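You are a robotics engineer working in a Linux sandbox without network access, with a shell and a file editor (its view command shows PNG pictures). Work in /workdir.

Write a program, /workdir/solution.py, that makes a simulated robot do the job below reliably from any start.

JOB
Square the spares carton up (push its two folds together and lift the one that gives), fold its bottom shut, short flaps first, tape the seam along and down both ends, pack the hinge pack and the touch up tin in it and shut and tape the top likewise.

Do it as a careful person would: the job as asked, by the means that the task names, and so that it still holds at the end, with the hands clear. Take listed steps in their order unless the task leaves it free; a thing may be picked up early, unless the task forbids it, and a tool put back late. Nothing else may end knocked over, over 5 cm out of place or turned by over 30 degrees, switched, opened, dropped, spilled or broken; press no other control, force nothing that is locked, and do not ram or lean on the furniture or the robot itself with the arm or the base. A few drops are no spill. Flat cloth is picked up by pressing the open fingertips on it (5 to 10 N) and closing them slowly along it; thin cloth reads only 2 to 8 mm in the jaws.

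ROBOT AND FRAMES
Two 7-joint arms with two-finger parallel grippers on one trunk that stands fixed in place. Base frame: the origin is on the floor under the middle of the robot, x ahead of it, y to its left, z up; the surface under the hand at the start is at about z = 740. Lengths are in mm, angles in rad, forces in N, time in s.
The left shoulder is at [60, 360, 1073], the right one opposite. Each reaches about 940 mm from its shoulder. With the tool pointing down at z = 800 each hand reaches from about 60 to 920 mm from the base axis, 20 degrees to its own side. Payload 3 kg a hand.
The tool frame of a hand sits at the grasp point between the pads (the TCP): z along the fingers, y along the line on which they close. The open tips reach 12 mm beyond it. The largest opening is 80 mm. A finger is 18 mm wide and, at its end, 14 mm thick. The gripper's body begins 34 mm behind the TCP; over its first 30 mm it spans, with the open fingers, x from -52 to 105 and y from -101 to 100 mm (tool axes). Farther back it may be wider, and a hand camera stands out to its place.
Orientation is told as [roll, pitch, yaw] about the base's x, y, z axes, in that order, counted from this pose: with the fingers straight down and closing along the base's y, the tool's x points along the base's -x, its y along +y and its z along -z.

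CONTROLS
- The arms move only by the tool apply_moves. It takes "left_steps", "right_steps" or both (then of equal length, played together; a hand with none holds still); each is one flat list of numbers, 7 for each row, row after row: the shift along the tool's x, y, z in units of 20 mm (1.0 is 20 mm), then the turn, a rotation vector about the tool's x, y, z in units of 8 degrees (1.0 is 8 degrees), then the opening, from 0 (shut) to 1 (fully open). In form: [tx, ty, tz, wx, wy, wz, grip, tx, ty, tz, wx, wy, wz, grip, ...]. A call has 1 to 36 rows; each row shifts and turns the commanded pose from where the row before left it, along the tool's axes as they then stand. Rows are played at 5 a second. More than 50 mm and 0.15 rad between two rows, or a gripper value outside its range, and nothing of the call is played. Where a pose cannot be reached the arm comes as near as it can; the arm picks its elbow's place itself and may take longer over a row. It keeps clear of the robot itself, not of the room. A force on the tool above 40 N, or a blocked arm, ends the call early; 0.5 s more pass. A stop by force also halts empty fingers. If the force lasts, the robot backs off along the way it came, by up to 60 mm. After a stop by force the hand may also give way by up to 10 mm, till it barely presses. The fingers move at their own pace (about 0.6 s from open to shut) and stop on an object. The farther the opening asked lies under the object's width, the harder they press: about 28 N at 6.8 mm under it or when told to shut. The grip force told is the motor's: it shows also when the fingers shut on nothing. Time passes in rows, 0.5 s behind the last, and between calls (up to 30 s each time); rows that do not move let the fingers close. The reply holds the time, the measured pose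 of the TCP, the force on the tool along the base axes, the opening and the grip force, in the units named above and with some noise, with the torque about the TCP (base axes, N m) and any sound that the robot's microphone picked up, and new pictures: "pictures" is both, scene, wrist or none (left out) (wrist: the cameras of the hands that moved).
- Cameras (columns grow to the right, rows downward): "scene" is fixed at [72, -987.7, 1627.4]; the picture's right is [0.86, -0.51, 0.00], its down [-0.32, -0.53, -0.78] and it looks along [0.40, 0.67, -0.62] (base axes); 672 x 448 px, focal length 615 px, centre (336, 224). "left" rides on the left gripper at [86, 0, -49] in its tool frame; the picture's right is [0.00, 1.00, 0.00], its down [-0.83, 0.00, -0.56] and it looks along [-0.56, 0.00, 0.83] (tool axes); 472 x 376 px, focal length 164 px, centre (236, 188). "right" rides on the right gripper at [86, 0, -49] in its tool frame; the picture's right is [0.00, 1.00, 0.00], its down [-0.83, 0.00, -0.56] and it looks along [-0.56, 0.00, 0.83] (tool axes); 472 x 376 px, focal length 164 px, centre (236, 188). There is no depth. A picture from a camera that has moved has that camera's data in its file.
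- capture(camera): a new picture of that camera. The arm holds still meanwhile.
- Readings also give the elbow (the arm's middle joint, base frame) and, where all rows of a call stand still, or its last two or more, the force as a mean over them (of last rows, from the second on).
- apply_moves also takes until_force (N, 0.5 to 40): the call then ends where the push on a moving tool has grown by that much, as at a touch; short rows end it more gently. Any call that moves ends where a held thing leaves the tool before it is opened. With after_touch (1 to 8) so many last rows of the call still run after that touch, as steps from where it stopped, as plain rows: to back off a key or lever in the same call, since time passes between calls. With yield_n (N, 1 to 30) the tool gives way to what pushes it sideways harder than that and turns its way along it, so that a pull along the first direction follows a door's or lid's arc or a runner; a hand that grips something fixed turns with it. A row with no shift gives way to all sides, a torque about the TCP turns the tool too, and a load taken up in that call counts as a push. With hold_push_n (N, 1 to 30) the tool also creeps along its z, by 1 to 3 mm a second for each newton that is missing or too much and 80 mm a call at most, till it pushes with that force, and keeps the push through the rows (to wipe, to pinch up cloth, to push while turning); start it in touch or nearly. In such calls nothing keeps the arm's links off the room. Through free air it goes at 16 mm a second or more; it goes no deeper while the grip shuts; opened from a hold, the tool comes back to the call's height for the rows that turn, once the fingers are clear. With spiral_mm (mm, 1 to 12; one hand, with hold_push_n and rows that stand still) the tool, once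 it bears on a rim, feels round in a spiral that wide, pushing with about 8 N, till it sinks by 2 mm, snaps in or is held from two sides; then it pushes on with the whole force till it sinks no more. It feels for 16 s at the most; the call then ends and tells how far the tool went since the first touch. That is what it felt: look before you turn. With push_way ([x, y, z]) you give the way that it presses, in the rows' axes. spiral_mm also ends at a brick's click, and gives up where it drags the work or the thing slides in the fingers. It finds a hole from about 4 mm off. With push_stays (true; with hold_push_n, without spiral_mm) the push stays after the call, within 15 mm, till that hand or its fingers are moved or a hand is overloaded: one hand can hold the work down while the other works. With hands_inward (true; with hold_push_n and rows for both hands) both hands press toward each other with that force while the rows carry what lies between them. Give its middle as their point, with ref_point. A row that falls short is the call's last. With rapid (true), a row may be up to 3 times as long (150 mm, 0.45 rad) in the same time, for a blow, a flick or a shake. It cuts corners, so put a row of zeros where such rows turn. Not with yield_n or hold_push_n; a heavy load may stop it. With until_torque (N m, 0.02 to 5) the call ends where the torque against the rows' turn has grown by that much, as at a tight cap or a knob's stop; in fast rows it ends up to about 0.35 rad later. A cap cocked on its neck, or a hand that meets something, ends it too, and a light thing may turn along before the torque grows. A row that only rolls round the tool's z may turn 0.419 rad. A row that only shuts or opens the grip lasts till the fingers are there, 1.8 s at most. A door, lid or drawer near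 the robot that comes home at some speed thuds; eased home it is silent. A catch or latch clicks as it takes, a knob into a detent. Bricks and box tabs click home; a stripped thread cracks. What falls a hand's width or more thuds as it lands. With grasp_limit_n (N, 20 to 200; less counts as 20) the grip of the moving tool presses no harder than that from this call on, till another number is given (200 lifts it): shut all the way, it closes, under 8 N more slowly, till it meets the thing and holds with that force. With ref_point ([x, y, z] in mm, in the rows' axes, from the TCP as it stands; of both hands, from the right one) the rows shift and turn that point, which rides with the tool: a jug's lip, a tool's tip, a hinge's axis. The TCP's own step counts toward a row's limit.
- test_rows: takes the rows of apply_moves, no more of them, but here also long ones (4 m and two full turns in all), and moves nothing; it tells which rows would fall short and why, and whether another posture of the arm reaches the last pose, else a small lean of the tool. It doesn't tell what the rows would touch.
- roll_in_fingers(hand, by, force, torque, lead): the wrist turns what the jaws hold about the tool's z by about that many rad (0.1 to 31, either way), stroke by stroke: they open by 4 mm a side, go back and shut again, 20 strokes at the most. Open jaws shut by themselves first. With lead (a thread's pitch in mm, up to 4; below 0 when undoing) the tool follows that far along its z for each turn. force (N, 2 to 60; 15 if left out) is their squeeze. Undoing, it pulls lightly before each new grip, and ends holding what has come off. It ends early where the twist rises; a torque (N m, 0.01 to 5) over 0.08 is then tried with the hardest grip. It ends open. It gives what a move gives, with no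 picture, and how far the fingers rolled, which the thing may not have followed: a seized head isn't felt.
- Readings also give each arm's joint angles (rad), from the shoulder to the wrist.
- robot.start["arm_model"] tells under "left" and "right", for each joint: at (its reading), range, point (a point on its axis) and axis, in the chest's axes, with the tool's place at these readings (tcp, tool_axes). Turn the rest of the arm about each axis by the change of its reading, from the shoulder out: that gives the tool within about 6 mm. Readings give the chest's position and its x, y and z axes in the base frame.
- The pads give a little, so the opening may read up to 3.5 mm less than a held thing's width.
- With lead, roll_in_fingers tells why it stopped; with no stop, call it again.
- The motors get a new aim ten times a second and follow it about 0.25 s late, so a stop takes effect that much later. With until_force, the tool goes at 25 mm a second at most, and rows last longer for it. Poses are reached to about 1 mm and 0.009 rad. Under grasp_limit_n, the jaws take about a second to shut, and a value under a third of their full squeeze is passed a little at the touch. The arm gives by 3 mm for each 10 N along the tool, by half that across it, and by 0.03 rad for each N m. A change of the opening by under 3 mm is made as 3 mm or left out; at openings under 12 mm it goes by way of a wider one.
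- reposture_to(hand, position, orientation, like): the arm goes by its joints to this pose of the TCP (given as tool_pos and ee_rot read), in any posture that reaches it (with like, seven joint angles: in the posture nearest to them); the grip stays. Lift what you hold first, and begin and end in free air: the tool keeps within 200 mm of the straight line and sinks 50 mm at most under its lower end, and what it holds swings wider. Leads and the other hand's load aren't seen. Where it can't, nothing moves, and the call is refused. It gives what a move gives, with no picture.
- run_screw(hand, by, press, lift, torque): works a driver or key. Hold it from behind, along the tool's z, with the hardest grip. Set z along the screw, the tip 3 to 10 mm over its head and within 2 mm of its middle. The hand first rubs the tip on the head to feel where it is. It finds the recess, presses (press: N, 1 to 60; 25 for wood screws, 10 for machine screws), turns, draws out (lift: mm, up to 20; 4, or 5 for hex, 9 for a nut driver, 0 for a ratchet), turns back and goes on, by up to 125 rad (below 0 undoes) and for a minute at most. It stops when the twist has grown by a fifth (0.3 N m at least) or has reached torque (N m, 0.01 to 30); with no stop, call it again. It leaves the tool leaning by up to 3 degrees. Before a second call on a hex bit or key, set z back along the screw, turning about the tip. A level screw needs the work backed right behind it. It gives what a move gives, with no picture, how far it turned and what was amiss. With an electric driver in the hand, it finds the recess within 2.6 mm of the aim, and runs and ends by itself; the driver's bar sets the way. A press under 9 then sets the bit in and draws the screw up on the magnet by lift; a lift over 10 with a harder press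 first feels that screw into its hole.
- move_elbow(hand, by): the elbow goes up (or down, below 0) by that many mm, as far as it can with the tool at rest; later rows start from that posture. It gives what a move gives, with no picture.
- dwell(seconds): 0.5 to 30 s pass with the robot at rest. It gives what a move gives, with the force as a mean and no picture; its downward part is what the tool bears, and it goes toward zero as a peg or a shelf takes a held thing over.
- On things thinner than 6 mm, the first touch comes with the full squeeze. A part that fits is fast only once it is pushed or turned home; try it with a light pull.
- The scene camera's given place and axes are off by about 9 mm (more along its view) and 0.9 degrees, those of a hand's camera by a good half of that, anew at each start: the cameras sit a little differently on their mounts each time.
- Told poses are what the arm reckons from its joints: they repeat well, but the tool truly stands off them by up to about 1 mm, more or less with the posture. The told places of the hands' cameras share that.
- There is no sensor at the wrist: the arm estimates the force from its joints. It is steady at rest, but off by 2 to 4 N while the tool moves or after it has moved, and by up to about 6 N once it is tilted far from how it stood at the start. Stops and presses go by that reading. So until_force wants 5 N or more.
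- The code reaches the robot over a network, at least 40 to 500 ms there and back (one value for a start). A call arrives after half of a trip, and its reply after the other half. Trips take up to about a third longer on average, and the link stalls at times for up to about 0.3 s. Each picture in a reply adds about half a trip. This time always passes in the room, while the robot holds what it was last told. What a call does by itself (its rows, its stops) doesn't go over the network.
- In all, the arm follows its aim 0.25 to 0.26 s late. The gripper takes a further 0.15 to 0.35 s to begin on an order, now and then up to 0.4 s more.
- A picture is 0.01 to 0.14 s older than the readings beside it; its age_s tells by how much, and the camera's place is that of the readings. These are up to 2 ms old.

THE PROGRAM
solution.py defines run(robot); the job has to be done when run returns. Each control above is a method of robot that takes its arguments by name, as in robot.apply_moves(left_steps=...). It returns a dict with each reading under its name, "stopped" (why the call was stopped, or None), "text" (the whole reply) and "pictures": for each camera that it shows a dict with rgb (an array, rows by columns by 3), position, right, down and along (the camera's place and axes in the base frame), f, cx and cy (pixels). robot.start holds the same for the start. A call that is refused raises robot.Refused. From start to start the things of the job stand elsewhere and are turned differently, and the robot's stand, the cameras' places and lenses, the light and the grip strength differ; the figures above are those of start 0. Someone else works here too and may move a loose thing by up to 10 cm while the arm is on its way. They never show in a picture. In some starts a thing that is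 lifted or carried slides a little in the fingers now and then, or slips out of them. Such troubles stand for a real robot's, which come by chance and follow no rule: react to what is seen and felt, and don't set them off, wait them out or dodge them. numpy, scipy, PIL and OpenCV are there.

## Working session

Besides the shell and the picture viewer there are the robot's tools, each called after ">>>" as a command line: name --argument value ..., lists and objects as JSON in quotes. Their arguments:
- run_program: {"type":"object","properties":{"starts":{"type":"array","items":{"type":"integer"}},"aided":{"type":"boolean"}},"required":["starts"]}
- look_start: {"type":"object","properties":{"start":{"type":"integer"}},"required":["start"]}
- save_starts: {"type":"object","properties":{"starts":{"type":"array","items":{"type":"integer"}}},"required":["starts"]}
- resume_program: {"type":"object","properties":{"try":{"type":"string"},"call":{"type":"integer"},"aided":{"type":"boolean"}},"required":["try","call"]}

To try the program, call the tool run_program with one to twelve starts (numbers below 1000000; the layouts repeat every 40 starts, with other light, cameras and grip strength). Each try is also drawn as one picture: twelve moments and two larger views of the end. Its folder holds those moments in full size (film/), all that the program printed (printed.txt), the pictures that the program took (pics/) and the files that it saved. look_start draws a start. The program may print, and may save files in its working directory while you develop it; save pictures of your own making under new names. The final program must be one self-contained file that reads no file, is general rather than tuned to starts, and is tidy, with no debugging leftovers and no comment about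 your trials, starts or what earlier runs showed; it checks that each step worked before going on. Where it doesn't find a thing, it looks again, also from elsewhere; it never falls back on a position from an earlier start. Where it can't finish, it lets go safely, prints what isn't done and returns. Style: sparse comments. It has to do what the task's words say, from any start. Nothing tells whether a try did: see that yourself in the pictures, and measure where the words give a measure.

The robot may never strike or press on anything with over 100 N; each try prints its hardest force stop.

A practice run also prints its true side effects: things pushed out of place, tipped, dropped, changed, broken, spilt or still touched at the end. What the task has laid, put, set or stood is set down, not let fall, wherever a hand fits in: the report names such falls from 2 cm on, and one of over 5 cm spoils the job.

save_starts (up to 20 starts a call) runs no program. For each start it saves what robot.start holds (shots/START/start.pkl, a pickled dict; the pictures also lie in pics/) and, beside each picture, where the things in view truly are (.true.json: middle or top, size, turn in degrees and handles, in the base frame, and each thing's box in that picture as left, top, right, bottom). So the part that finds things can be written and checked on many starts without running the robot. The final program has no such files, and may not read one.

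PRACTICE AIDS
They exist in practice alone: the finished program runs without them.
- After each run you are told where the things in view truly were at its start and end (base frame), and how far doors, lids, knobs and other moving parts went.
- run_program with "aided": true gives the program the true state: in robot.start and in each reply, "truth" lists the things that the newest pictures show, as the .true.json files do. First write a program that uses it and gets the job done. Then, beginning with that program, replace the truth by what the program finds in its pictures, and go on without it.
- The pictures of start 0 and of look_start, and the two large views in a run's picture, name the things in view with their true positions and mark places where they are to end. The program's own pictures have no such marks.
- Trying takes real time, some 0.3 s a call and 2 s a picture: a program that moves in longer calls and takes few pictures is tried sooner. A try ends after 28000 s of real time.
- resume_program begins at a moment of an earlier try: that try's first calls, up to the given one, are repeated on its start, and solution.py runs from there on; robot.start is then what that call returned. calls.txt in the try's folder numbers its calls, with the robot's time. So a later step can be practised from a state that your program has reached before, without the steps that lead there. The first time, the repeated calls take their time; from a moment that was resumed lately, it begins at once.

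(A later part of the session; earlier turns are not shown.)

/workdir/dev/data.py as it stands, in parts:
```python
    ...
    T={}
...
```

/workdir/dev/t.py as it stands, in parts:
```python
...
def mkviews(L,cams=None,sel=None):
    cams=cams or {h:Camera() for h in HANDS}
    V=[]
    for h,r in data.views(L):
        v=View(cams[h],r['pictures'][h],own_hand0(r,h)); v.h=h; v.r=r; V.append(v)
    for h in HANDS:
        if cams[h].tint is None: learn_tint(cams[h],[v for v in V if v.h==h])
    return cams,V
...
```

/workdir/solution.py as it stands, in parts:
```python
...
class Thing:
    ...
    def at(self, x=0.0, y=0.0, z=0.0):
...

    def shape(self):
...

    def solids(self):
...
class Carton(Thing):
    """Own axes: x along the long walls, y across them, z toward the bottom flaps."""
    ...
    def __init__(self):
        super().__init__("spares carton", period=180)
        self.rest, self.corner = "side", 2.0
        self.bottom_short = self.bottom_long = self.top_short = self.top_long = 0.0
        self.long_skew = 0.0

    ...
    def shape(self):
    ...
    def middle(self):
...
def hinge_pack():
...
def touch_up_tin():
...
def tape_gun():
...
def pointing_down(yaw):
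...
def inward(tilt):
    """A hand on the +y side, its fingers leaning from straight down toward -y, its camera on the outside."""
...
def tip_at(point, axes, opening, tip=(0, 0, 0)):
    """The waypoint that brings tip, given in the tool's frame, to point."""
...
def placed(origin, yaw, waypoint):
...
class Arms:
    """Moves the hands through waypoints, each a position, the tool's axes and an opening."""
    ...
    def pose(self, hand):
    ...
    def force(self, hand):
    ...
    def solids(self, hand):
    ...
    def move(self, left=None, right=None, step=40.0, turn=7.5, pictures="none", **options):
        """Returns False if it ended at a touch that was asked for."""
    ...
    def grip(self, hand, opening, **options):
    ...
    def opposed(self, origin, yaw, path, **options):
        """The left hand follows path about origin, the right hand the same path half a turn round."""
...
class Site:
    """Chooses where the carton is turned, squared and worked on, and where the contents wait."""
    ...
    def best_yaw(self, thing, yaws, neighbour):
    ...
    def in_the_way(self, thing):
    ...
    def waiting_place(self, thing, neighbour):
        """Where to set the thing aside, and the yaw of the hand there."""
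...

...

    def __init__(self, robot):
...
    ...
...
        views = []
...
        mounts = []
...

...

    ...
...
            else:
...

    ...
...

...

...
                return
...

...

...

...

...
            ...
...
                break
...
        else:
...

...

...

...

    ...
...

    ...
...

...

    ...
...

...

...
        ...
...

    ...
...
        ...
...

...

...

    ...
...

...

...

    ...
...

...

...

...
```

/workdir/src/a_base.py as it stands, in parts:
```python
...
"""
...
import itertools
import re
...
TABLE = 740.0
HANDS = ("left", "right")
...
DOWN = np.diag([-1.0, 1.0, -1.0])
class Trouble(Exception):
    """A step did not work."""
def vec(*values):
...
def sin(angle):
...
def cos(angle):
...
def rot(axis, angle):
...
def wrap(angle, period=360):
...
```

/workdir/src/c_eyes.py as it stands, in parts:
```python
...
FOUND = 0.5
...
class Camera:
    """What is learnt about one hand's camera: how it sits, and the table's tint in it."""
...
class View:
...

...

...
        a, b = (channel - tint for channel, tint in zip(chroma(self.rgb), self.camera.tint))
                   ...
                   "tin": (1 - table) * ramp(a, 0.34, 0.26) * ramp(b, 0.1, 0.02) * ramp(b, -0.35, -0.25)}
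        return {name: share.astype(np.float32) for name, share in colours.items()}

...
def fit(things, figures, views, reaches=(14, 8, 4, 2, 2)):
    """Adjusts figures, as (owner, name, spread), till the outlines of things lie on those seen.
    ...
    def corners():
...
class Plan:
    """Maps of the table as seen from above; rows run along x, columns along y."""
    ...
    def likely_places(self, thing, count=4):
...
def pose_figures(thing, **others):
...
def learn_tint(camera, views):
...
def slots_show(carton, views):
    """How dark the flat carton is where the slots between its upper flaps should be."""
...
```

View /workdir/v/a.png

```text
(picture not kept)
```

```bash
cd /workdir && ls src && cat > src/f_job.py <<'E'
# ---------------------------------------------------------------- the job

LEADING_EDGE = (-9, 0, 12)
TRAILING_EDGE = (9, 0, 12)
GENTLE = 20


class Worker:
    """Looks for the things, and picks them up and puts them down."""

    SURVEY = ((560, 420, 1080, 0), (520, 180, 1050, 0), (600, 130, 1080, 90), (700, 200, 1020, 160), (650, 380, 1060, 90))

    def __init__(self, robot):
        self.arms = Arms(robot)
        self.cameras = {hand: Camera() for hand in HANDS}
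        self.carton, self.pack, self.tin, self.gun = Carton(), hinge_pack(), touch_up_tin(), tape_gun()
        self.site = None

    def views(self):
        pictures = self.arms.reply["pictures"]
        return [View(self.cameras[hand], pictures[hand], self.arms.solids(hand)) for hand in HANDS if hand in pictures]

    def survey(self):
        views = []
        for x, y, z, yaw in self.SURVEY:
            self.arms.move(left=[(vec(x, y, z), pointing_down(-yaw), 1)] * 2,
                           right=[(vec(x, -y, z), pointing_down(yaw), 1)] * 2, pictures="wrist")
            views += self.views()
        mounts = []
        for camera in self.cameras.values():
            learn_tint(camera, [view for view in views if view.camera is camera])
            mounts += [(camera, name, spread) for name, spread in Camera.SPREAD.items()]
        carton = self.carton
        vars(carton).update(next(Plan(views).likely_places(carton)))
        if fit([carton], pose_figures(carton) + mounts, views)[0] < FOUND:
            raise Trouble("the flat carton was not found")
        as_found = slots_show(carton, views)
        carton.yaw += 180
        if slots_show(carton, views) < as_found:
            carton.yaw -= 180
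        fit([carton], pose_figures(carton) + mounts, views)
        things = [carton, self.pack, self.tin, self.gun]
        for thing in things[1:]:
            if locate(thing, views) < FOUND:
                raise Trouble(f"the {thing.name} was not found")
        fit(things, [figure for thing in things for figure in pose_figures(thing)] + mounts, views, (3, 2, 2))
        self.site = Site(views, carton, self.gun, (self.pack, self.tin))

    def see_carton(self, guesses=({},), **others):
        """Takes both hands above the carton and fits it."""
        height = max(corners[:, 2].max() for _, corners in self.carton.solids()) - TABLE
        above = self.carton.at(z=240 + 0.45 * height)
        for aside, apart, yaw in ((vec(0, 0, 0), 125, 0), (vec(-70, 0, 30), 170, 30), (vec(20, 0, 60), 230, -20)):
            self.arms.move(left=[(above + aside + apart * Y, pointing_down(yaw - 90), 1)] * 2,
                           right=[(above + aside - apart * Y, pointing_down(90 - yaw), 1)] * 2, pictures="wrist")
            if locate(self.carton, self.views(), guesses, **others) >= FOUND:
                return self.carton
        raise Trouble("the carton was not found")

    def resting(self, hand):
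        side = 1 if hand == "left" else -1
        return self.site.bench + vec(-35, 300 * side, 320), pointing_down(-90 * side), 1

    def hover(self, hand, thing, grasp):
        """Follows the thing till it is seen to lie under the hand; grasp() gives the pose to take it in."""
        misses = iter((vec(-40, 0, 110), vec(20, 70, 130), vec(20, -70, 130)))
        aside = vec(0, 0, 0)
        for _ in range(8):
            point, axes = grasp()
            self.arms.move(**{hand: [(point + aside + 130 * Z, axes, 1)] * 2}, pictures="wrist")
            if locate(thing, self.views()) < FOUND:
                aside = next(misses, aside)
            elif aside.any() or np.linalg.norm(grasp()[0] - point) > 12:
                aside = vec(0, 0, 0)
            else:
                return grasp()
        raise Trouble(f"the {thing.name} was not found")

    def grasp_of(self, thing):
        if thing is self.pack:
            return thing.at(z=39), pointing_down(wrap(thing.yaw - 20, 180) - 70)
        return thing.at(z=52), pointing_down(self.site.best_yaw(thing, range(-160, 21, 15), self.pack))

    def check_held(self, hand, thing, width):
        if abs(self.arms.width(hand) - width) > 4:
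            raise Trouble(f"the {thing.name} is not in the hand")

    def pick(self, thing):
        """Lifts the pack or the tin with the left hand; returns how far it reaches below the grasp point."""
        arms, width = self.arms, np.ptp(thing.shape()[0][1][:, 0])
        point, axes = self.hover("left", thing, lambda: self.grasp_of(thing))
        arms.move(left=[(point + 40 * Z, axes, 1)], step=25)
        if not arms.move(left=[(point, axes, 1)], step=5, until_force=10):
            raise Trouble(f"something is in the way of the {thing.name}")
        arms.grip("left", 0, grasp_limit_n=GENTLE)
        self.check_held("left", thing, width)
        arms.shift(left=15 * Z, step=4)
        self.check_held("left", thing, width)
        return point[2] - TABLE

    def make_room(self):
        arms = self.arms
        for thing, neighbour in ((self.tin, self.pack), (self.pack, self.tin)):
            if self.site.in_the_way(thing):
                arms.move(right=[self.resting("right")])
                below = self.pick(thing)
                place, yaw = self.site.waiting_place(thing, neighbour)
                arms.shift(left=60 * Z, step=15)
                arms.move(left=[(place + (below + up) * Z, pointing_down(yaw), 0) for up in (75, 15)], step=20)
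                arms.shift(left=-15 * Z, step=4)
                arms.grip("left", 1)
                thing.x, thing.y, thing.yaw = place[0], place[1], yaw + 90
                arms.shift(left=130 * Z)


class Job(Worker):
    def slide_flat(self):
        """Presses on the flat carton with both hands and slides it to where it can be squared."""
        for _ in range(10):
            carton = self.see_carton()
            turn = wrap(-90 - carton.yaw)
            shift = (self.site.pivot if abs(turn) > 8 else self.site.squaring) - carton.at()
            distance = np.linalg.norm(shift)
            if abs(turn) < 4 and distance < 14:
                return
            turn = np.clip(turn, -70, 70) if distance < 30 else 0
            shift *= min(1.1, 160 / distance)

            def hands(*stages):
                return {hand: [placed(carton.at(z=height) + share * shift, (share - 0.5) * turn + half_turn,
                                      (95 * Y, inward(0), 0.6)) for share, height in stages]
                        for hand, half_turn in zip(HANDS, (0, 180))}

            self.arms.move(**hands((0, 100), (0, 40)))
            self.arms.move(**hands((0, 20)), step=5)
            self.arms.move(**hands(*[(share, 20) for share in np.linspace(0.1, 1, 10)]), step=8)
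            self.arms.move(**hands((1, 60)), step=15)
        raise Trouble("the flat carton does not slide into place")

    def square(self):
        """Pushes the folds together, lifts the right one and takes it past upright, as the card springs back."""
        arms = self.arms
        carton = self.see_carton()
        origin, yaw = carton.at(-170), carton.yaw + 90

        def folds(*stages):
            return {"left": [placed(origin, yaw, tip_at(left, inward(tilt), 0.3, LEADING_EDGE))
                             for left, tilt, _ in stages],
                    "right": [placed(origin, yaw, tip_at(right, rot(Z, 180) @ inward(8), 0.3, LEADING_EDGE))
                              for _, _, right in stages]}

        def flat(squeeze, left_up=0, right_up=0):
            return vec(0, -squeeze, 3 + left_up), 8, vec(0, squeeze - 340, 9 + right_up)

        def opened(corner):
            tilt, squeeze = np.clip(corner - 50, 8, 32), np.interp(corner, (22, 35, 50), (6, 3, 2))
            return (vec(0, -squeeze, 3.5 + max(0, 18 * sin(tilt) - 2.5)), tilt,
                    vec(0, squeeze - 200 - 140 * cos(corner), 3.5 + 140 * sin(corner)))

        arms.move(**folds(flat(-10, 90, 90), flat(-10, 15, 15)))
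        for squeeze in (9.5, 12, 14.5):
            arms.move(**folds(flat(-10), flat(-5)), step=5)
            idle = arms.force("left") - arms.force("right")
            arms.move(**folds(flat(squeeze)), step=2)
            arms.move(**folds(flat(squeeze, 0, 12)), step=3)
            if (arms.force("left") - arms.force("right") - idle)[1] > 14:
                break
            arms.move(**folds(flat(-10, 0, 15)), step=6)
        else:
            raise Trouble("the fold does not lift")
        arms.shift(right=vec(0, 2, 24), step=3)
        point, axes = arms.pose("left")
        origin[1] = (point + axes @ LEADING_EDGE)[1]
        arms.move(**folds(*map(opened, (22, 26, *range(30, 111, 5), 105, 100, 95, 90))), step=6)
        arms.shift(right=vec(0, -15, 15), step=3)
        arms.shift(left=vec(0, 30, 80), right=vec(0, -60, 20), step=10)
        arms.shift(left=vec(0, 0, 100), right=vec(0, 0, 50))
        carton.corner = 80
        carton.x, carton.y, _ = origin + rot(Z, yaw) @ vec(0, -112, 0)
        if self.see_carton(corner=20).corner < 60:
            raise Trouble("the carton did not stay open")

    def tip_up(self, flap, depth):
        """Pinches the level upper flap at flap and stands the carton up over its far edge, on the bench."""
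        arms, carton = self.arms, self.carton
        askew = wrap(carton.yaw, 90)
        ahead = rot(Z, askew) @ X
        edge = carton.at() + ahead * max(((corners - carton.at()) @ ahead).max() for _, corners in carton.solids())
        level = rot(Y, -90) @ inward(0)
        offset = rot(Z, -askew) @ (flap - edge)

        def rolled(angle):
            pivot = edge + (self.site.bench - depth / 2 * X - edge) * angle / 90 + min(angle, 90 - angle, 6) * Z
            return placed(pivot, askew * (1 - angle / 90), (rot(Y, angle) @ offset, rot(Y, angle) @ level, 0))

        arms.move(left=[(flap + vec(-70, 20, 80), inward(0), 0.7)], right=[self.resting("right")])
        arms.move(left=[placed(flap, askew, (-55 * X, level, 0.7))])
        arms.shift(left=55 * ahead, step=14)
        arms.grip("left", 0, grasp_limit_n=GENTLE)
        if arms.width("left") < 1.5:
            raise Trouble("the flap is not in the hand")
        arms.move(left=[rolled(angle) for angle in range(5, 91, 5)])
        arms.grip("left", 0.5)
        arms.shift(left=60 * Z)
        carton.x, carton.y, _ = self.site.bench
        carton.yaw -= askew

    def stand_on_top_flaps(self):
        carton = self.carton
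        self.tip_up(carton.at(70 * cos(carton.corner), -102, 5.25 + 140 * sin(carton.corner)), 145)
        carton.rest = "top"
        self.see_carton(corner=10)

    def rim(self):
        """The middle of the upper short creases, and the turn that takes the base's y along the seam."""
        return self.carton.middle() + Carton.SHORT_HINGE * Z, wrap(self.carton.yaw + 90, 180)

    def fold_short_flaps(self, end):
        def finger(out, up, tilt=77):
            return tip_at(vec(0, out, up), inward(tilt), 0.6, TRAILING_EDGE)

        def folding(angle, radius):
            return finger(101.75 - radius * sin(angle) + 2 * cos(angle), radius * cos(angle) + 2 * sin(angle))

        arms, rim = self.arms, self.rim()
        arms.opposed(*rim, [finger(150, 120, 20), finger(125, 45)])
        arms.opposed(*rim, [folding(*stage) for stage in ((-8, 42), (10, 42), (30, 42), (50, 40), (70, 38), (90, 36))], step=6)
        arms.opposed(*rim, [finger(66, 20), finger(72, 50), finger(125, 60)], step=10)
        arms.opposed(*rim, [finger(150, 120, 20)])
        vars(self.carton).update({"corner": 89, end + "_short": 45})
        self.see_carton(corner=5, long_skew=5, **{end + "_short": 10, end + "_long": 5})

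    def fold_long_flaps(self, end):
        """One finger of each hand holds a short flap down while the other draws a long flap in over it."""
        def inner(out, up, roll=0, opening=1.0, tilt=77, aside=0):
            return tip_at(vec(aside, out, up), inward(tilt) @ rot(Z, roll), opening, (9, -40 * opening - 14, 12))

        arms, rim = self.arms, self.rim()
        arms.opposed(*rim, [inner(150, 120, tilt=20), inner(125, 55, aside=8)])
        arms.opposed(*rim, [inner(77, 45, aside=8), inner(77, 30), inner(70, 14), inner(67, -2), inner(67, -2, 20)], step=6)
        closing = np.linspace(1, 0.2, 21)
        arms.opposed(*rim, [inner(67, -2, np.interp(o, (0.6, 0.75, 0.9, 1), (45, 42, 35, 20)), o) for o in closing], step=1.5)
        arms.opposed(*rim, [inner(67, -2, 45, o) for o in np.linspace(0.25, 0.8, 9)], step=1.5)
        arms.opposed(*rim, [inner(67, 20, 45, 0.8), inner(125, 25, 45, 0.8)], step=7)
        arms.opposed(*rim, [inner(150, 120, tilt=20, aside=-50)])
        vars(self.carton).update({"corner": 90, end + "_short": 88, end + "_long": 33, "long_skew": 0})
        self.see_carton(long_skew=10, **{end + "_short": 10, end + "_long": 20})

    def crease_long_flaps(self, end):
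        def outer(out, aside, up, roll, tilt=77):
            return tip_at(vec(aside, out, up), inward(tilt) @ rot(Z, roll), 1, (9, 40, 12))

        arms, rim = self.arms, self.rim()
        arms.opposed(*rim, [outer(150, 48, 120, 0, 20), outer(125, 48, 75, -25)])
        arms.opposed(*rim, [outer(72, 48, 75, -25)], step=15)
        arms.opposed(*rim, [outer(72, 46, 40, -25), outer(72, 42, 22, -20), outer(72, 40, 4, 0)], step=5)
        arms.opposed(*rim, [outer(72, 40, 80, 0)], step=8)
        arms.opposed(*rim, [outer(150, 40, 120, 0, 20)])
        vars(self.carton).update({end + "_long": 42, "long_skew": 0})
        self.see_carton(long_skew=10, **{end + "_long": 20})

    def turn_seam_ahead(self):
        """Holds the carton between the hands by its ends and turns it till the seam points at the robot."""
        arms, carton = self.arms, self.carton
        start, askew = self.rim()
        start = start - 30 * Z
        finish = vec(*self.site.bench[:2], start[2])
        quarter = 90 if finish[1] < 0 else -90

        def ends(*stages):
            return {hand: [placed(start + (finish - start) * min(1, 4 * share), askew + (quarter - askew) * share + half_turn,
                                  tip_at(vec(0, out, up), inward(15), 0.9, LEADING_EDGE)) for share, out, up in stages]
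                    for hand, half_turn in zip(HANDS, (0, 180))}

        arms.move(**ends((0, 135, 110), (0, 120, 0)))
        arms.move(**ends((0, 99, 0), (0, 99, 8)), step=4)
        arms.move(**ends(*[(share, 99, 8) for share in np.linspace(0, 1, 31)]), step=15)
        arms.move(**ends((1, 99, 0), (1, 111, 0)), step=4)
        arms.move(**ends((1, 111, 30)), step=10)
        up = (vec(0, 115, 150), inward(0), 1)
        arms.move(left=[placed(finish, share * quarter, up) for share in (1, 0.66, 0.33)],
                  right=[placed(finish, share * quarter + 180, up) for share in (1, 0.66, 0.33)])
        carton.x, carton.y, carton.yaw = finish[0], finish[1], 0
        self.see_carton()

    # -------- taping

    GUN_GRASP = vec(50, 0, 27)
    ROLLER = vec(235, -33.5, 29)

    def take_gun(self):
        arms, gun = self.arms, self.gun
        arms.move(right=[self.resting("right")])
        point, axes = self.hover("right", gun, lambda: (gun.at(*self.GUN_GRASP), pointing_down(wrap(gun.yaw))))
        arms.move(right=[(point + 50 * Z, axes, 0.7)], step=25)
        if not arms.move(right=[(point, axes, 0.7)], step=5, until_force=12):
            raise Trouble("something is in the way of the tape gun")
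        arms.grip("right", 0, grasp_limit_n=200)
        arms.shift(right=40 * Z, step=6)
        self.check_held("right", gun, 22)
        arms.shift(right=220 * Z, step=25)
        return point, axes

    def tape(self, end):
        """Runs the tape up the far end, along the seam and down the near end, while the left hand holds the flaps."""
        arms, carton = self.arms, self.carton
        point, axes = self.take_gun()
        top, yaw = self.rim()[0] + 5.75 * Z, wrap(carton.yaw, 180)

        def roller(ahead, up, pitch, aside=0):
            gun = rot(Y, pitch) @ rot(X, 90)
            return placed(top, yaw, (vec(ahead, aside, up) - gun @ (self.ROLLER - self.GUN_GRASP), gun @ DOWN, 0))

        def on_flaps(up, opening=1.0):
            return placed(top, yaw, tip_at(vec(-75, 0, up), rot(Z, 90) @ inward(30), opening, TRAILING_EDGE))

        def on_side(up, ahead=-20, aside=55):
            return placed(top, yaw, tip_at(vec(ahead, aside, up), inward(35), 1, TRAILING_EDGE))

        arms.move(left=[on_flaps(80)])
        arms.move(left=[on_flaps(-3)], step=6)
        arms.move(left=[on_flaps(-7, 0.6)], step=2)
        arms.move(right=[roller(120, 100, 45, -200), roller(135, 40, 100), roller(130, -50, 100)])
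        arms.heard.clear()
        for ahead in (109, 107, 105):
            arms.move(right=[roller(ahead, -50, 100)], step=3)
            if "rip" in arms.heard:
                break
        corner = [roller(102 + 7 * cos(angle), 7 * sin(angle), 100) for angle in (30, 60, 90)]
        arms.move(right=[roller(ahead, 0, 100)], step=5)
        arms.move(right=corner + [roller(70, 7, 95), roller(30, 7, 90)], step=5)
        arms.move(left=[on_flaps(60, 0.6)], step=10)
        arms.move(left=[on_side(90, -130, 160), on_side(40)])
        arms.move(left=[on_side(-7)], step=6)
        arms.move(right=[roller(-30, 7, 70), roller(-101, 7, 35)], step=8)
        arms.move(right=[roller(-116, 7, 35), roller(-116, -13, 35)], step=5)
        before = arms.heard.count("rip")
        for ahead in np.arange(-110, -103, 1.5):
            arms.move(right=[roller(ahead, -13, 35)], step=2)
            if arms.heard.count("rip") > before:
                break
        arms.move(right=[roller(ahead + 1, -18, 35), roller(ahead + 1, -58, 35)], step=3)
        for pitch in (43, 47, 51, 55):
            arms.move(right=[roller(-110, -58, pitch)], step=5)
            if "snap" in arms.heard:
                break
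        print("tape", arms.heard.count("rip"), arms.heard[-1:])
        arms.move(right=[roller(-140, -55, 47), roller(-140, 60, 47)], step=15)
        arms.move(left=[on_side(60)], step=10)
        arms.move(right=[roller(-40, 60, 47, -300), (point + 150 * Z, axes, 0), (point + 20 * Z, axes, 0)])
        arms.move(right=[(point, axes, 0)], step=4)
        arms.grip("right", 0.7)
        arms.shift(right=150 * Z)
        arms.move(right=[self.resting("right")])
        vars(carton).update({end + "_short": 90, end + "_long": 90, "long_skew": 0})
        self.see_carton()

    def lay_on_end(self):
        """Holds the carton between the hands by its long walls and rolls it away from the robot."""
        arms, carton = self.arms, self.carton
        askew = wrap(carton.yaw, 180)
        start = carton.middle() + rot(Z, askew) @ vec(-40, 0, 27)
        finish = self.site.bench + vec(35, 0, 144)

        def sides(*stages):
            return {hand: [placed(start + (finish - start) * roll / 90 + up * Z, askew * (1 - roll / 90),
                                  tip_at(side * out * Y, rot(Y, roll) @ rot(Z, 90 - 90 * side) @ inward(90), 0.8, (0, 0, 12)))
                           for roll, out, up in stages] for hand, side in zip(HANDS, (1, -1))}

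        arms.opposed(start, askew, [(vec(0, 135, 80), inward(30), 0.8)])
        arms.move(**sides((0, 100, 0), (0, 80, 0)))
        arms.move(**sides((0, 68, 0)), step=3)
        arms.move(**sides(*[(roll, 68, 10 + 144 * (sin(roll) + cos(roll) - 1)) for roll in range(0, 91, 5)]), step=12)
        arms.move(**sides((90, 68, 0), (90, 80, 0)), step=3)
        arms.move(**sides((90, 130, 20)))
        arms.opposed(finish, 0, [(vec(0, 180, 120), inward(30), 0.8)])
        carton.rest, carton.yaw = "end", 0
        carton.x, carton.y, _ = finish - 27 * X
        self.see_carton()

    def stand_on_bottom(self):
        self.tip_up(self.carton.at(-98, 0, 205.25), 207)
        self.carton.rest = "bottom"
        self.see_carton()

    def long_flap_push(self, angle, radius, tilt, edge, side):
        point = vec(0, 71.75, 4) + rot(X, angle) @ vec(0, 2 * side, radius)
        return tip_at(point, inward(tilt), 0.8, edge)

    def spread_long_flaps(self):
        origin, yaw = self.rim()[0], wrap(self.carton.yaw, 180)
        self.arms.opposed(origin, yaw, [tip_at(vec(0, out, up), inward(20), 0.8, TRAILING_EDGE)
                                        for out, up in ((100, 115), (58, 104), (58, 49))], step=20)
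        self.arms.opposed(origin, yaw, [self.long_flap_push(-angle, 50, 20, TRAILING_EDGE, -1) for angle in range(10, 71, 10)], step=5)
        self.arms.opposed(origin, yaw, [tip_at(vec(0, 100, 95), inward(10), 0.8, TRAILING_EDGE)], step=8)
        self.carton.top_long = -33
        self.see_carton(top_long=20, long_skew=10)

    def put_in(self, thing, along, yaw):
        arms, carton = self.arms, self.carton
        point, axes = self.grasp_of(thing)
        arms.move(left=[(vec(*point[:2], 990), axes, 1)], right=[self.resting("right")])
        below = self.pick(thing)
        askew = wrap(carton.yaw, 180)
        place = carton.at() + along * rot(Z, askew) @ X
        arms.shift(left=170 * Z, step=25)
        arms.move(left=[(place + up * Z, pointing_down(askew + yaw), 0) for up in (185 + below, 125)], step=25)
        arms.shift(left=-45 * Z, step=6)
        arms.shift(left=-8 * Z, step=2)
        arms.grip("left", 0.85)
        arms.shift(left=130 * Z, step=15)
        arms.move(left=[(carton.at(z=300) + 125 * Y, inward(0), 1)])
        self.see_carton(top_long=20, long_skew=10)

    def raise_long_flaps(self):
        origin, yaw = self.rim()[0], wrap(self.carton.yaw, 180)

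        def finger(out, up, tilt):
            return tip_at(vec(0, out, up), inward(tilt), 0.8, LEADING_EDGE)

        self.arms.opposed(origin, yaw, [finger(135, 105, 5), finger(135, 54, 5)], step=20)
        self.arms.opposed(origin, yaw, [finger(90, 54, 10), finger(70, 52, 15), finger(66, 52, 20)], step=6)
        self.arms.opposed(origin, yaw, [finger(95, 54, 20), finger(110, 100, 10)], step=10)
        self.carton.top_long = -6
        self.see_carton(top_long=20, long_skew=10)

    def turn_seam_across(self):
        """Pinches the far short flap and swings the packed carton a quarter turn about its middle."""
        arms, carton = self.arms, self.carton
        start, askew = self.rim()[0], wrap(carton.yaw, 180)
        finish = vec(*self.site.bench[:2], start[2])

        def flap(share, up, opening):
            return placed(start + (finish - start) * share, askew + (90 - askew) * share, (vec(101.75, 0, up), inward(0), opening))

        arms.move(left=[flap(0, 130, 0.6)], right=[self.resting("right")])
        arms.move(left=[flap(0, 54, 0.6)], step=20)
        arms.grip("left", 0, grasp_limit_n=GENTLE)
        arms.move(left=[flap(share, 57, 0) for share in np.linspace(0, 1, 31)], step=15)
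        arms.move(left=[flap(1, 54, 0)])
        arms.grip("left", 0.5)
        arms.shift(left=70 * Z)
        carton.x, carton.y, carton.yaw = finish[0], finish[1], carton.yaw - askew + 90
        self.see_carton(top_long=20, long_skew=10)

    def shut(self, end):
        self.fold_short_flaps(end)
        self.fold_long_flaps(end)
        self.crease_long_flaps(end)
        self.turn_seam_ahead()
        self.tape(end)

    def do(self):
        self.survey()
        self.make_room()
        self.slide_flat()
        self.square()
        self.stand_on_top_flaps()
        self.shut("bottom")
        self.lay_on_end()
        self.stand_on_bottom()
        self.spread_long_flaps()
        self.put_in(self.pack, -42, -179.5)
        self.put_in(self.tin, 42, 0)
        self.raise_long_flaps()
        self.turn_seam_across()
        self.shut("top")


def run(robot):
    Job(robot).do()
E
python3 - <<'E'
p='/workdir/src/c_eyes.py'; s=open(p).read()
s=s.replace("        self.colours = {}\n","")
s=s.replace("    def sort_colours(self):","    @functools.cached_property\n    def colours(self):")
s=s.replace("        self.colours = {name: share","        return {name: share")
open(p,'w').write(s)
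p='/workdir/src/a_base.py'; s=open(p).read()
s=s.replace("import itertools","import functools\nimport itertools")
open(p,'w').write(s)
p='/workdir/dev/t.py'; s=open(p).read()
s=s.replace("    for v in V: v.sort_colours()\n","")
open(p,'w').write(s)
E
cat > dev/trace.py <<'E'

# ---- development only: tracing
import sys as _sys, pickle as _pk
np.set_printoptions(precision=1,suppress=True,linewidth=250)
_S=dict(n=0,T={},arms=None)
def _f(v): return '['+' '.join(f'{x:.0f}' for x in v)+']'
def _who():
    f=_sys._getframe(2); o=[]
    while f:
        if f.f_code.co_name not in('move','_move','shift','grip','opposed','_locate','f','apply_moves','<lambda>'): return f'{f.f_code.co_name}:{f.f_lineno}'
        f=f.f_back
def _T(r): return {t['name'].replace('spares carton ','').replace('spares carton','front wall'):t for t in r.get('truth',[])}
class _Tr:
    def __init__(s,r): s._r=r; s.start=r.start; s.Refused=r.Refused
    def __getattr__(s,name):
        def f(**kw):
            r=getattr(s._r,name)(**kw); _S['n']+=1; T=_S['T']=_T(r)
            o=f"#{_S['n']} {_who()} t{r.get('clock',0):.0f}"
            for h in HANDS:
                if h+'_tool_pos' in r and (h+'_steps' in kw or name!='apply_moves' or np.linalg.norm(r[h+'_wrist_force'])>7):
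                    o+=f" {h[0].upper()}{_f(r[h+'_tool_pos'])} F{_f(r[h+'_wrist_force'])}"+(f" w{r[h+'_gripper_width']}" if r[h+'_grasp_force']>3 else '')
            o+=' '+' '.join(''.join(w[0] for w in k.split())+f"={t['now']:.0f}" for k,t in sorted(T.items()) if 'now' in t and abs(t['now'])>=1 and k.split()[-1] in('flap','wall') and k not in('back wall','right wall'))
            odd=[l for l in r['text'].split('\n') if not l.startswith(('clock','left_','right_','chest','stops so far','left joints allow','right joints allow'))]
            print(o,' | '.join(odd).replace('the force on the tool changed by as much as was asked; the commanded pose now lies on the row\'s line, as far along as the tool got','touch')[:200])
            return r
        return f
def _true(thing):
    T=_S['T']
    if thing.name=='spares carton':
        for a,b in(('front wall','back wall'),('left wall','right wall')):
            if a in T and b in T:
                p,q=vec(*T[a]['centre']),vec(*T[b]['centre']); y=T.get('front wall',{}).get('yaw',np.nan)
                return np.r_[(p+q)[:2]/2,y]
        return
    t=T.get({'tape gun':'blue tape gun'}.get(thing.name,thing.name))
    if t: return np.r_[(t['handles'][0] if 'handles' in t else t['centre'])[:2],t['yaw']]
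_locate0=locate
def _locate(thing,views,guesses=({},),**others):
    before=dict(vars(thing)); q=_locate0(thing,views,guesses,**others); t=_true(thing); p=vec(thing.x,thing.y,thing.yaw)
    print(f"   SEE {thing.name} q{q:.2f} {p}",{k:round(getattr(thing,k)) for k in others},'' if t is None else f'err {wrap(p-t,vec(9999,9999,min(90,thing.period)))}')
    with open('see.pkl','ab') as f: _pk.dump(dict(n=_S['n'],before=before,after=dict(vars(thing)),q=q,guesses=guesses,others=others,cams=[dict(vars(v.camera)) for v in views],who=_who()),f)
    return q
locate=_locate
_run0=run
def run(robot): _run0(_Tr(robot))
E
cat > dev/build.sh <<'E'
# usage: build.sh [final | run# to replay from]
cd /workdir
cat src/*.py > solution.py
[ "$1" = final ] && exit
src=$( [ -n "$1" ] && ls -d /workdir/runs/$1* )
cat dev/trace.py >> solution.py; echo "_SRC='$src/log.pkl'" >> solution.py; cat dev/rec.py >> solution.py; echo $src
python3 -c "import ast;ast.parse(open('solution.py').read())"
E
sh dev/build.sh
```

```text
a_base.py
b_shapes.py
c_eyes.py
d_arms.py
e_site.py
```

>>> run_program --starts '[36,40,58]' --aided true

```text
start 36: the program ran to its end; ended at 30 s after 13 calls; force stops 0; side effects: none; picture: runs/040_start36/film.png
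truly, at the start (base frame, mm): spares carton middle [650.0, 40.0, 742.0], turned -90.0 degrees; hinge pack middle [604.0, 305.0, 760.0], turned -20.0 degrees; spares carton inside top [608.0, 40.0, 813.0], turned -90.0 degrees; touch up tin middle [780.0, 295.0, 769.0], turned -169.0 degrees; spares carton back bottom flap middle [566.0, -100.0, 751.0], turned to 0.0 degrees (shut 90.0, open 0.0); spares carton back wall middle [650.0, -100.0, 751.0], turned to 178.0 degrees (shut 90.0, open 0.0); thumb screw middle [535.0, 610.0, 758.0], turned -90.0 degrees; spares carton front bottom flap middle [566.0, 40.0, 742.0], turned to 0.0 degrees (shut 90.0, open 0.0); spares carton back top flap middle [734.0, -100.0, 751.0], turned to 0.0 degrees (shut 90.0, open 0.0); spares carton left bottom flap middle [570.0, 70.0, 748.0], turned to 0.0 degrees (shut 90.0, open 0.0); spares carton left wall middle [650.0, 70.0, 748.0], turned to 2.0 degrees (shut 90.0, open 0.0); blue tape gun middle [659.0, -346.0, 769.0], turned 10.0 degrees; fault current switch middle [635.0, 640.0, 778.0], turned -90.0 degrees; spares carton front top flap middle [734.0, 40.0, 742.0], turned to 0.0 degrees (shut 90.0, open 0.0); spares carton left top flap middle [730.0, 70.0, 748.0], turned to 0.0 degrees (shut 90.0, open 0.0); circuit breaker middle [635.0, 575.0, 778.0], turned -90.0 degrees
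truly, at the end (base frame, mm): spares carton middle [650.0, 40.0, 742.0], turned -90.0 degrees; hinge pack middle [584.0, 316.0, 760.0], turned -13.0 degrees; spares carton inside top [608.0, 40.0, 813.0], turned -90.0 degrees; touch up tin middle [780.0, 295.0, 769.0], turned -169.0 degrees; circuit breaker middle [635.0, 525.0, 778.0], turned -90.0 degrees; circuit breaker middle [635.0, 575.0, 778.0], turned -90.0 degrees; spares carton left bottom flap middle [570.0, 70.0, 748.0], turned to 0.0 degrees (shut 90.0, open 0.0); spares carton left wall middle [650.0, 70.0, 748.0], turned to 2.0 degrees (shut 90.0, open 0.0); circuit breaker middle [765.0, 540.0, 778.0], turned -90.0 degrees; spares carton front bottom flap middle [566.0, 40.0, 742.0], turned to 0.0 degrees (shut 90.0, open 0.0); blue tape gun middle [659.0, -346.0, 769.0], turned 10.0 degrees; spares carton left top flap middle [730.0, 70.0, 748.0], turned to 0.0 degrees (shut 90.0, open 0.0); circuit breaker middle [765.0, 590.0, 778.0], turned -90.0 degrees; spares carton front top flap middle [734.0, 40.0, 742.0], turned to 0.0 degrees (shut 90.0, open 0.0); circuit breaker middle [765.0, 640.0, 778.0], turned -90.0 degrees; spares carton right wall middle [650.0, -130.0, 744.0], turned to 2.0 degrees (shut 90.0, open 0.0)
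truly, parts that move: spares carton back bottom flap turns from 90 (shut) to 0 (open) degrees: 0 at the start, 0 to 0 on the way, 0 at the end; spares carton back wall turns from 90 (shut) to 0 (open) degrees: 178 at the start, 178 to 178 on the way, 178 at the end; spares carton front bottom flap turns from 90 (shut) to 0 (open) degrees: 0 at the start, 0 to 0 on the way, 0 at the end; spares carton back top flap turns from 90 (shut) to 0 (open) degrees: 0 at the start, 0 to 0 on the way, 0 at the end; spares carton left bottom flap turns from 90 (shut) to 0 (open) degrees: 0 at the start, 0 to 0 on the way, 0 at the end; spares carton left wall turns from 90 (shut) to 0 (open) degrees: 2 at the start, 2 to 2 on the way, 2 at the end; spares carton front top flap turns from 90 (shut) to 0 (open) degrees: 0 at the start, 0 to 0 on the way, 0 at the end; spares carton left top flap turns from 90 (shut) to 0 (open) degrees: 0 at the start, 0 to 0 on the way, 0 at the end
CRASH

start 40: the program ran to its end; ended at 61 s after 28 calls; force stops 0; side effects: none; picture: runs/040_start40/film.png
truly, at the start (base frame, mm): spares carton middle [704.0, -206.0, 742.0], turned -100.0 degrees; hinge pack middle [542.0, 132.0, 760.0], turned 125.0 degrees; spares carton inside top [663.0, -199.0, 813.0], turned -100.0 degrees; touch up tin middle [648.0, 19.0, 769.0], turned -95.0 degrees; circuit breaker middle [635.0, 325.0, 778.0], turned -90.0 degrees; circuit breaker middle [635.0, 375.0, 778.0], turned -90.0 degrees; circuit breaker middle [765.0, 340.0, 778.0], turned -90.0 degrees; thumb screw middle [535.0, 410.0, 758.0], turned -90.0 degrees; fault current switch middle [635.0, 440.0, 778.0], turned -90.0 degrees; circuit breaker middle [765.0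, 390.0, 778.0], turned -90.0 degrees; spares carton back bottom flap middle [597.0, -329.0, 751.0], turned to 0.0 degrees (shut 90.0, open 0.0); circuit breaker middle [765.0, 440.0, 778.0], turned -90.0 degrees; spares carton back wall middle [680.0, -344.0, 751.0], turned to 178.0 degrees (shut 90.0, open 0.0); spares carton front bottom flap middle [622.0, -192.0, 742.0], turned to 0.0 degrees (shut 90.0, open 0.0); spares carton left bottom flap middle [631.0, -163.0, 748.0], turned to 0.0 degrees (shut 90.0, open 0.0); spares carton back top flap middle [762.0, -359.0, 751.0], turned to 0.0 degrees (shut 90.0, open 0.0)
truly, at the end (base frame, mm): spares carton middle [704.0, -206.0, 742.0], turned -100.0 degrees; hinge pack middle [524.0, 266.0, 760.0], turned -90.0 degrees; spares carton inside top [663.0, -199.0, 813.0], turned -100.0 degrees; touch up tin middle [747.0, 222.0, 769.0], turned -160.0 degrees; spares carton left wall middle [710.0, -177.0, 748.0], turned to 2.0 degrees (shut 90.0, open 0.0); spares carton left bottom flap middle [631.0, -163.0, 748.0], turned to 0.0 degrees (shut 90.0, open 0.0); spares carton back wall middle [680.0, -344.0, 751.0], turned to 178.0 degrees (shut 90.0, open 0.0); spares carton back top flap middle [762.0, -359.0, 751.0], turned to 0.0 degrees (shut 90.0, open 0.0); spares carton front bottom flap middle [622.0, -192.0, 742.0], turned to 0.0 degrees (shut 90.0, open 0.0); blue tape gun middle [699.0, -537.0, 769.0], turned -9.0 degrees; spares carton left top flap middle [788.0, -191.0, 748.0], turned to 0.0 degrees (shut 90.0, open 0.0); spares carton back bottom flap middle [597.0, -329.0, 751.0], turned to 0.0 degrees (shut 90.0, open 0.0); spares carton front top flap middle [787.0, -221.0, 742.0], turned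 to 0.0 degrees (shut 90.0, open 0.0); spares carton leaflet middle [989.0, -221.0, 873.0], turned -95.0 degrees
truly, parts that move: spares carton back bottom flap turns from 90 (shut) to 0 (open) degrees: 0 at the start, 0 to 0 on the way, 0 at the end; spares carton back wall turns from 90 (shut) to 0 (open) degrees: 178 at the start, 178 to 178 on the way, 178 at the end; spares carton front bottom flap turns from 90 (shut) to 0 (open) degrees: 0 at the start, 0 to 0 on the way, 0 at the end; spares carton left bottom flap turns from 90 (shut) to 0 (open) degrees: 0 at the start, 0 to 0 on the way, 0 at the end; spares carton back top flap turns from 90 (shut) to 0 (open) degrees: 0 at the start, 0 to 0 on the way, 0 at the end; spares carton left wall turns from 90 (shut) to 0 (open) degrees: 2 at the start, 2 to 2 on the way, 2 at the end; spares carton left top flap turns from 90 (shut) to 0 (open) degrees: 0 at the start, 0 to 0 on the way, 0 at the end; spares carton front top flap turns from 90 (shut) to 0 (open) degrees: 0 at the start, 0 to 0 on the way, 0 at the end
CRASH

start 58: the program ran to its end; ended at 222 s after 88 calls; force stops 0; side effects: none; picture: runs/040_start58/film.png
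truly, at the start (base frame, mm): spares carton middle [601.0, -161.0, 742.0], turned 27.0 degrees; hinge pack middle [551.0, 69.0, 760.0], turned 11.0 degrees; spares carton inside top [620.0, -198.0, 813.0], turned 27.0 degrees; touch up tin middle [707.0, 123.0, 769.0], turned 32.0 degrees; blue tape gun middle [678.0, -415.0, 769.0], turned 7.0 degrees; thumb screw middle [535.0, 510.0, 758.0], turned -90.0 degrees; spares carton left bottom flap middle [610.0, -245.0, 748.0], turned to 0.0 degrees (shut 90.0, open 0.0); spares carton front bottom flap middle [639.0, -235.0, 742.0], turned to 0.0 degrees (shut 90.0, open 0.0); fault current switch middle [635.0, 540.0, 778.0], turned -90.0 degrees; spares carton left wall middle [574.0, -174.0, 748.0], turned to 2.0 degrees (shut 90.0, open 0.0); circuit breaker middle [635.0, 475.0, 778.0], turned -90.0 degrees; circuit breaker middle [635.0, 425.0, 778.0], turned -90.0 degrees; spares carton back bottom flap middle [764.0, -172.0, 751.0], turned to 0.0 degrees (shut 90.0, open 0.0); spares carton left top flap middle [538.0, -103.0, 748.0], turned to 0.0 degrees (shut 90.0, open 0.0); spares carton front top flap middle [563.0, -86.0, 742.0], turned to 0.0 degrees (shut 90.0, open 0.0); spares carton back wall middle [726.0, -97.0, 751.0], turned to 178.0 degrees (shut 90.0, open 0.0)
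truly, at the end (base frame, mm): spares carton middle [595.0, -103.0, 859.0], turned 0.0 degrees; hinge pack middle [520.0, 265.0, 760.0], turned 90.0 degrees; spares carton inside top [596.0, -31.0, 901.0], turned 0.0 degrees; touch up tin middle [726.0, 256.0, 769.0], turned -33.0 degrees; spares carton left bottom flap middle [529.0, -31.0, 906.0], turned to 85.8 degrees (shut 90.0, open 0.0); spares carton right bottom flap middle [662.0, -31.0, 906.0], turned to 85.8 degrees (shut 90.0, open 0.0); spares carton left wall middle [494.0, -30.0, 859.0], turned to 89.9 degrees (shut 90.0, open 0.0); spares carton right wall middle [697.0, -31.0, 859.0], turned to 89.9 degrees (shut 90.0, open 0.0); spares carton front bottom flap middle [595.0, -79.0, 934.0], turned to 41.0 degrees (shut 90.0, open 0.0); spares carton back bottom flap middle [596.0, 18.0, 934.0], turned to 41.0 degrees (shut 90.0, open 0.0); spares carton back wall middle [596.0, 41.0, 859.0], turned to 90.1 degrees (shut 90.0, open 0.0); spares carton left top flap middle [494.0, -30.0, 779.0], turned to 0.3 degrees (shut 90.0, open 0.0); spares carton right top flap middle [697.0, -31.0, 779.0], turned to 0.0 degrees (shut 90.0, open 0.0); spares carton back top flap middle [596.0, 40.0, 775.0], turned to 1.2 degrees (shut 90.0, open 0.0); spares carton leaflet middle [973.0, -222.0, 873.0], turned -84.0 degrees; blue tape gun middle [678.0, -415.0, 769.0], turned 7.0 degrees
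truly, parts that move: spares carton left bottom flap turns from 90 (shut) to 0 (open) degrees: 0 at the start, 0 to 93.5 on the way, 85.8 at the end; spares carton front bottom flap turns from 90 (shut) to 0 (open) degrees: 0 at the start, 0 to 90 on the way, 41 at the end; spares carton left wall turns from 90 (shut) to 0 (open) degrees: 2 at the start, 2 to 104.6 on the way, 89.9 at the end; spares carton back bottom flap turns from 90 (shut) to 0 (open) degrees: 0 at the start, -0.4 to 90 on the way, 41 at the end; spares carton left top flap turns from 90 (shut) to 0 (open) degrees: 0 at the start, 0 to 0.4 on the way, 0.3 at the end; spares carton front top flap turns from 90 (shut) to 0 (open) degrees: 0 at the start, -0.7 to 1.1 on the way, -0.1 at the end; spares carton back wall turns from 90 (shut) to 0 (open) degrees: 178 at the start, 75.4 to 178 on the way, 90.1 at the end; spares carton back top flap turns from 90 (shut) to 0 (open) degrees: 0 at the start, -0.2 to 1.6 on the way, 1.2 at the end
CRASH
```

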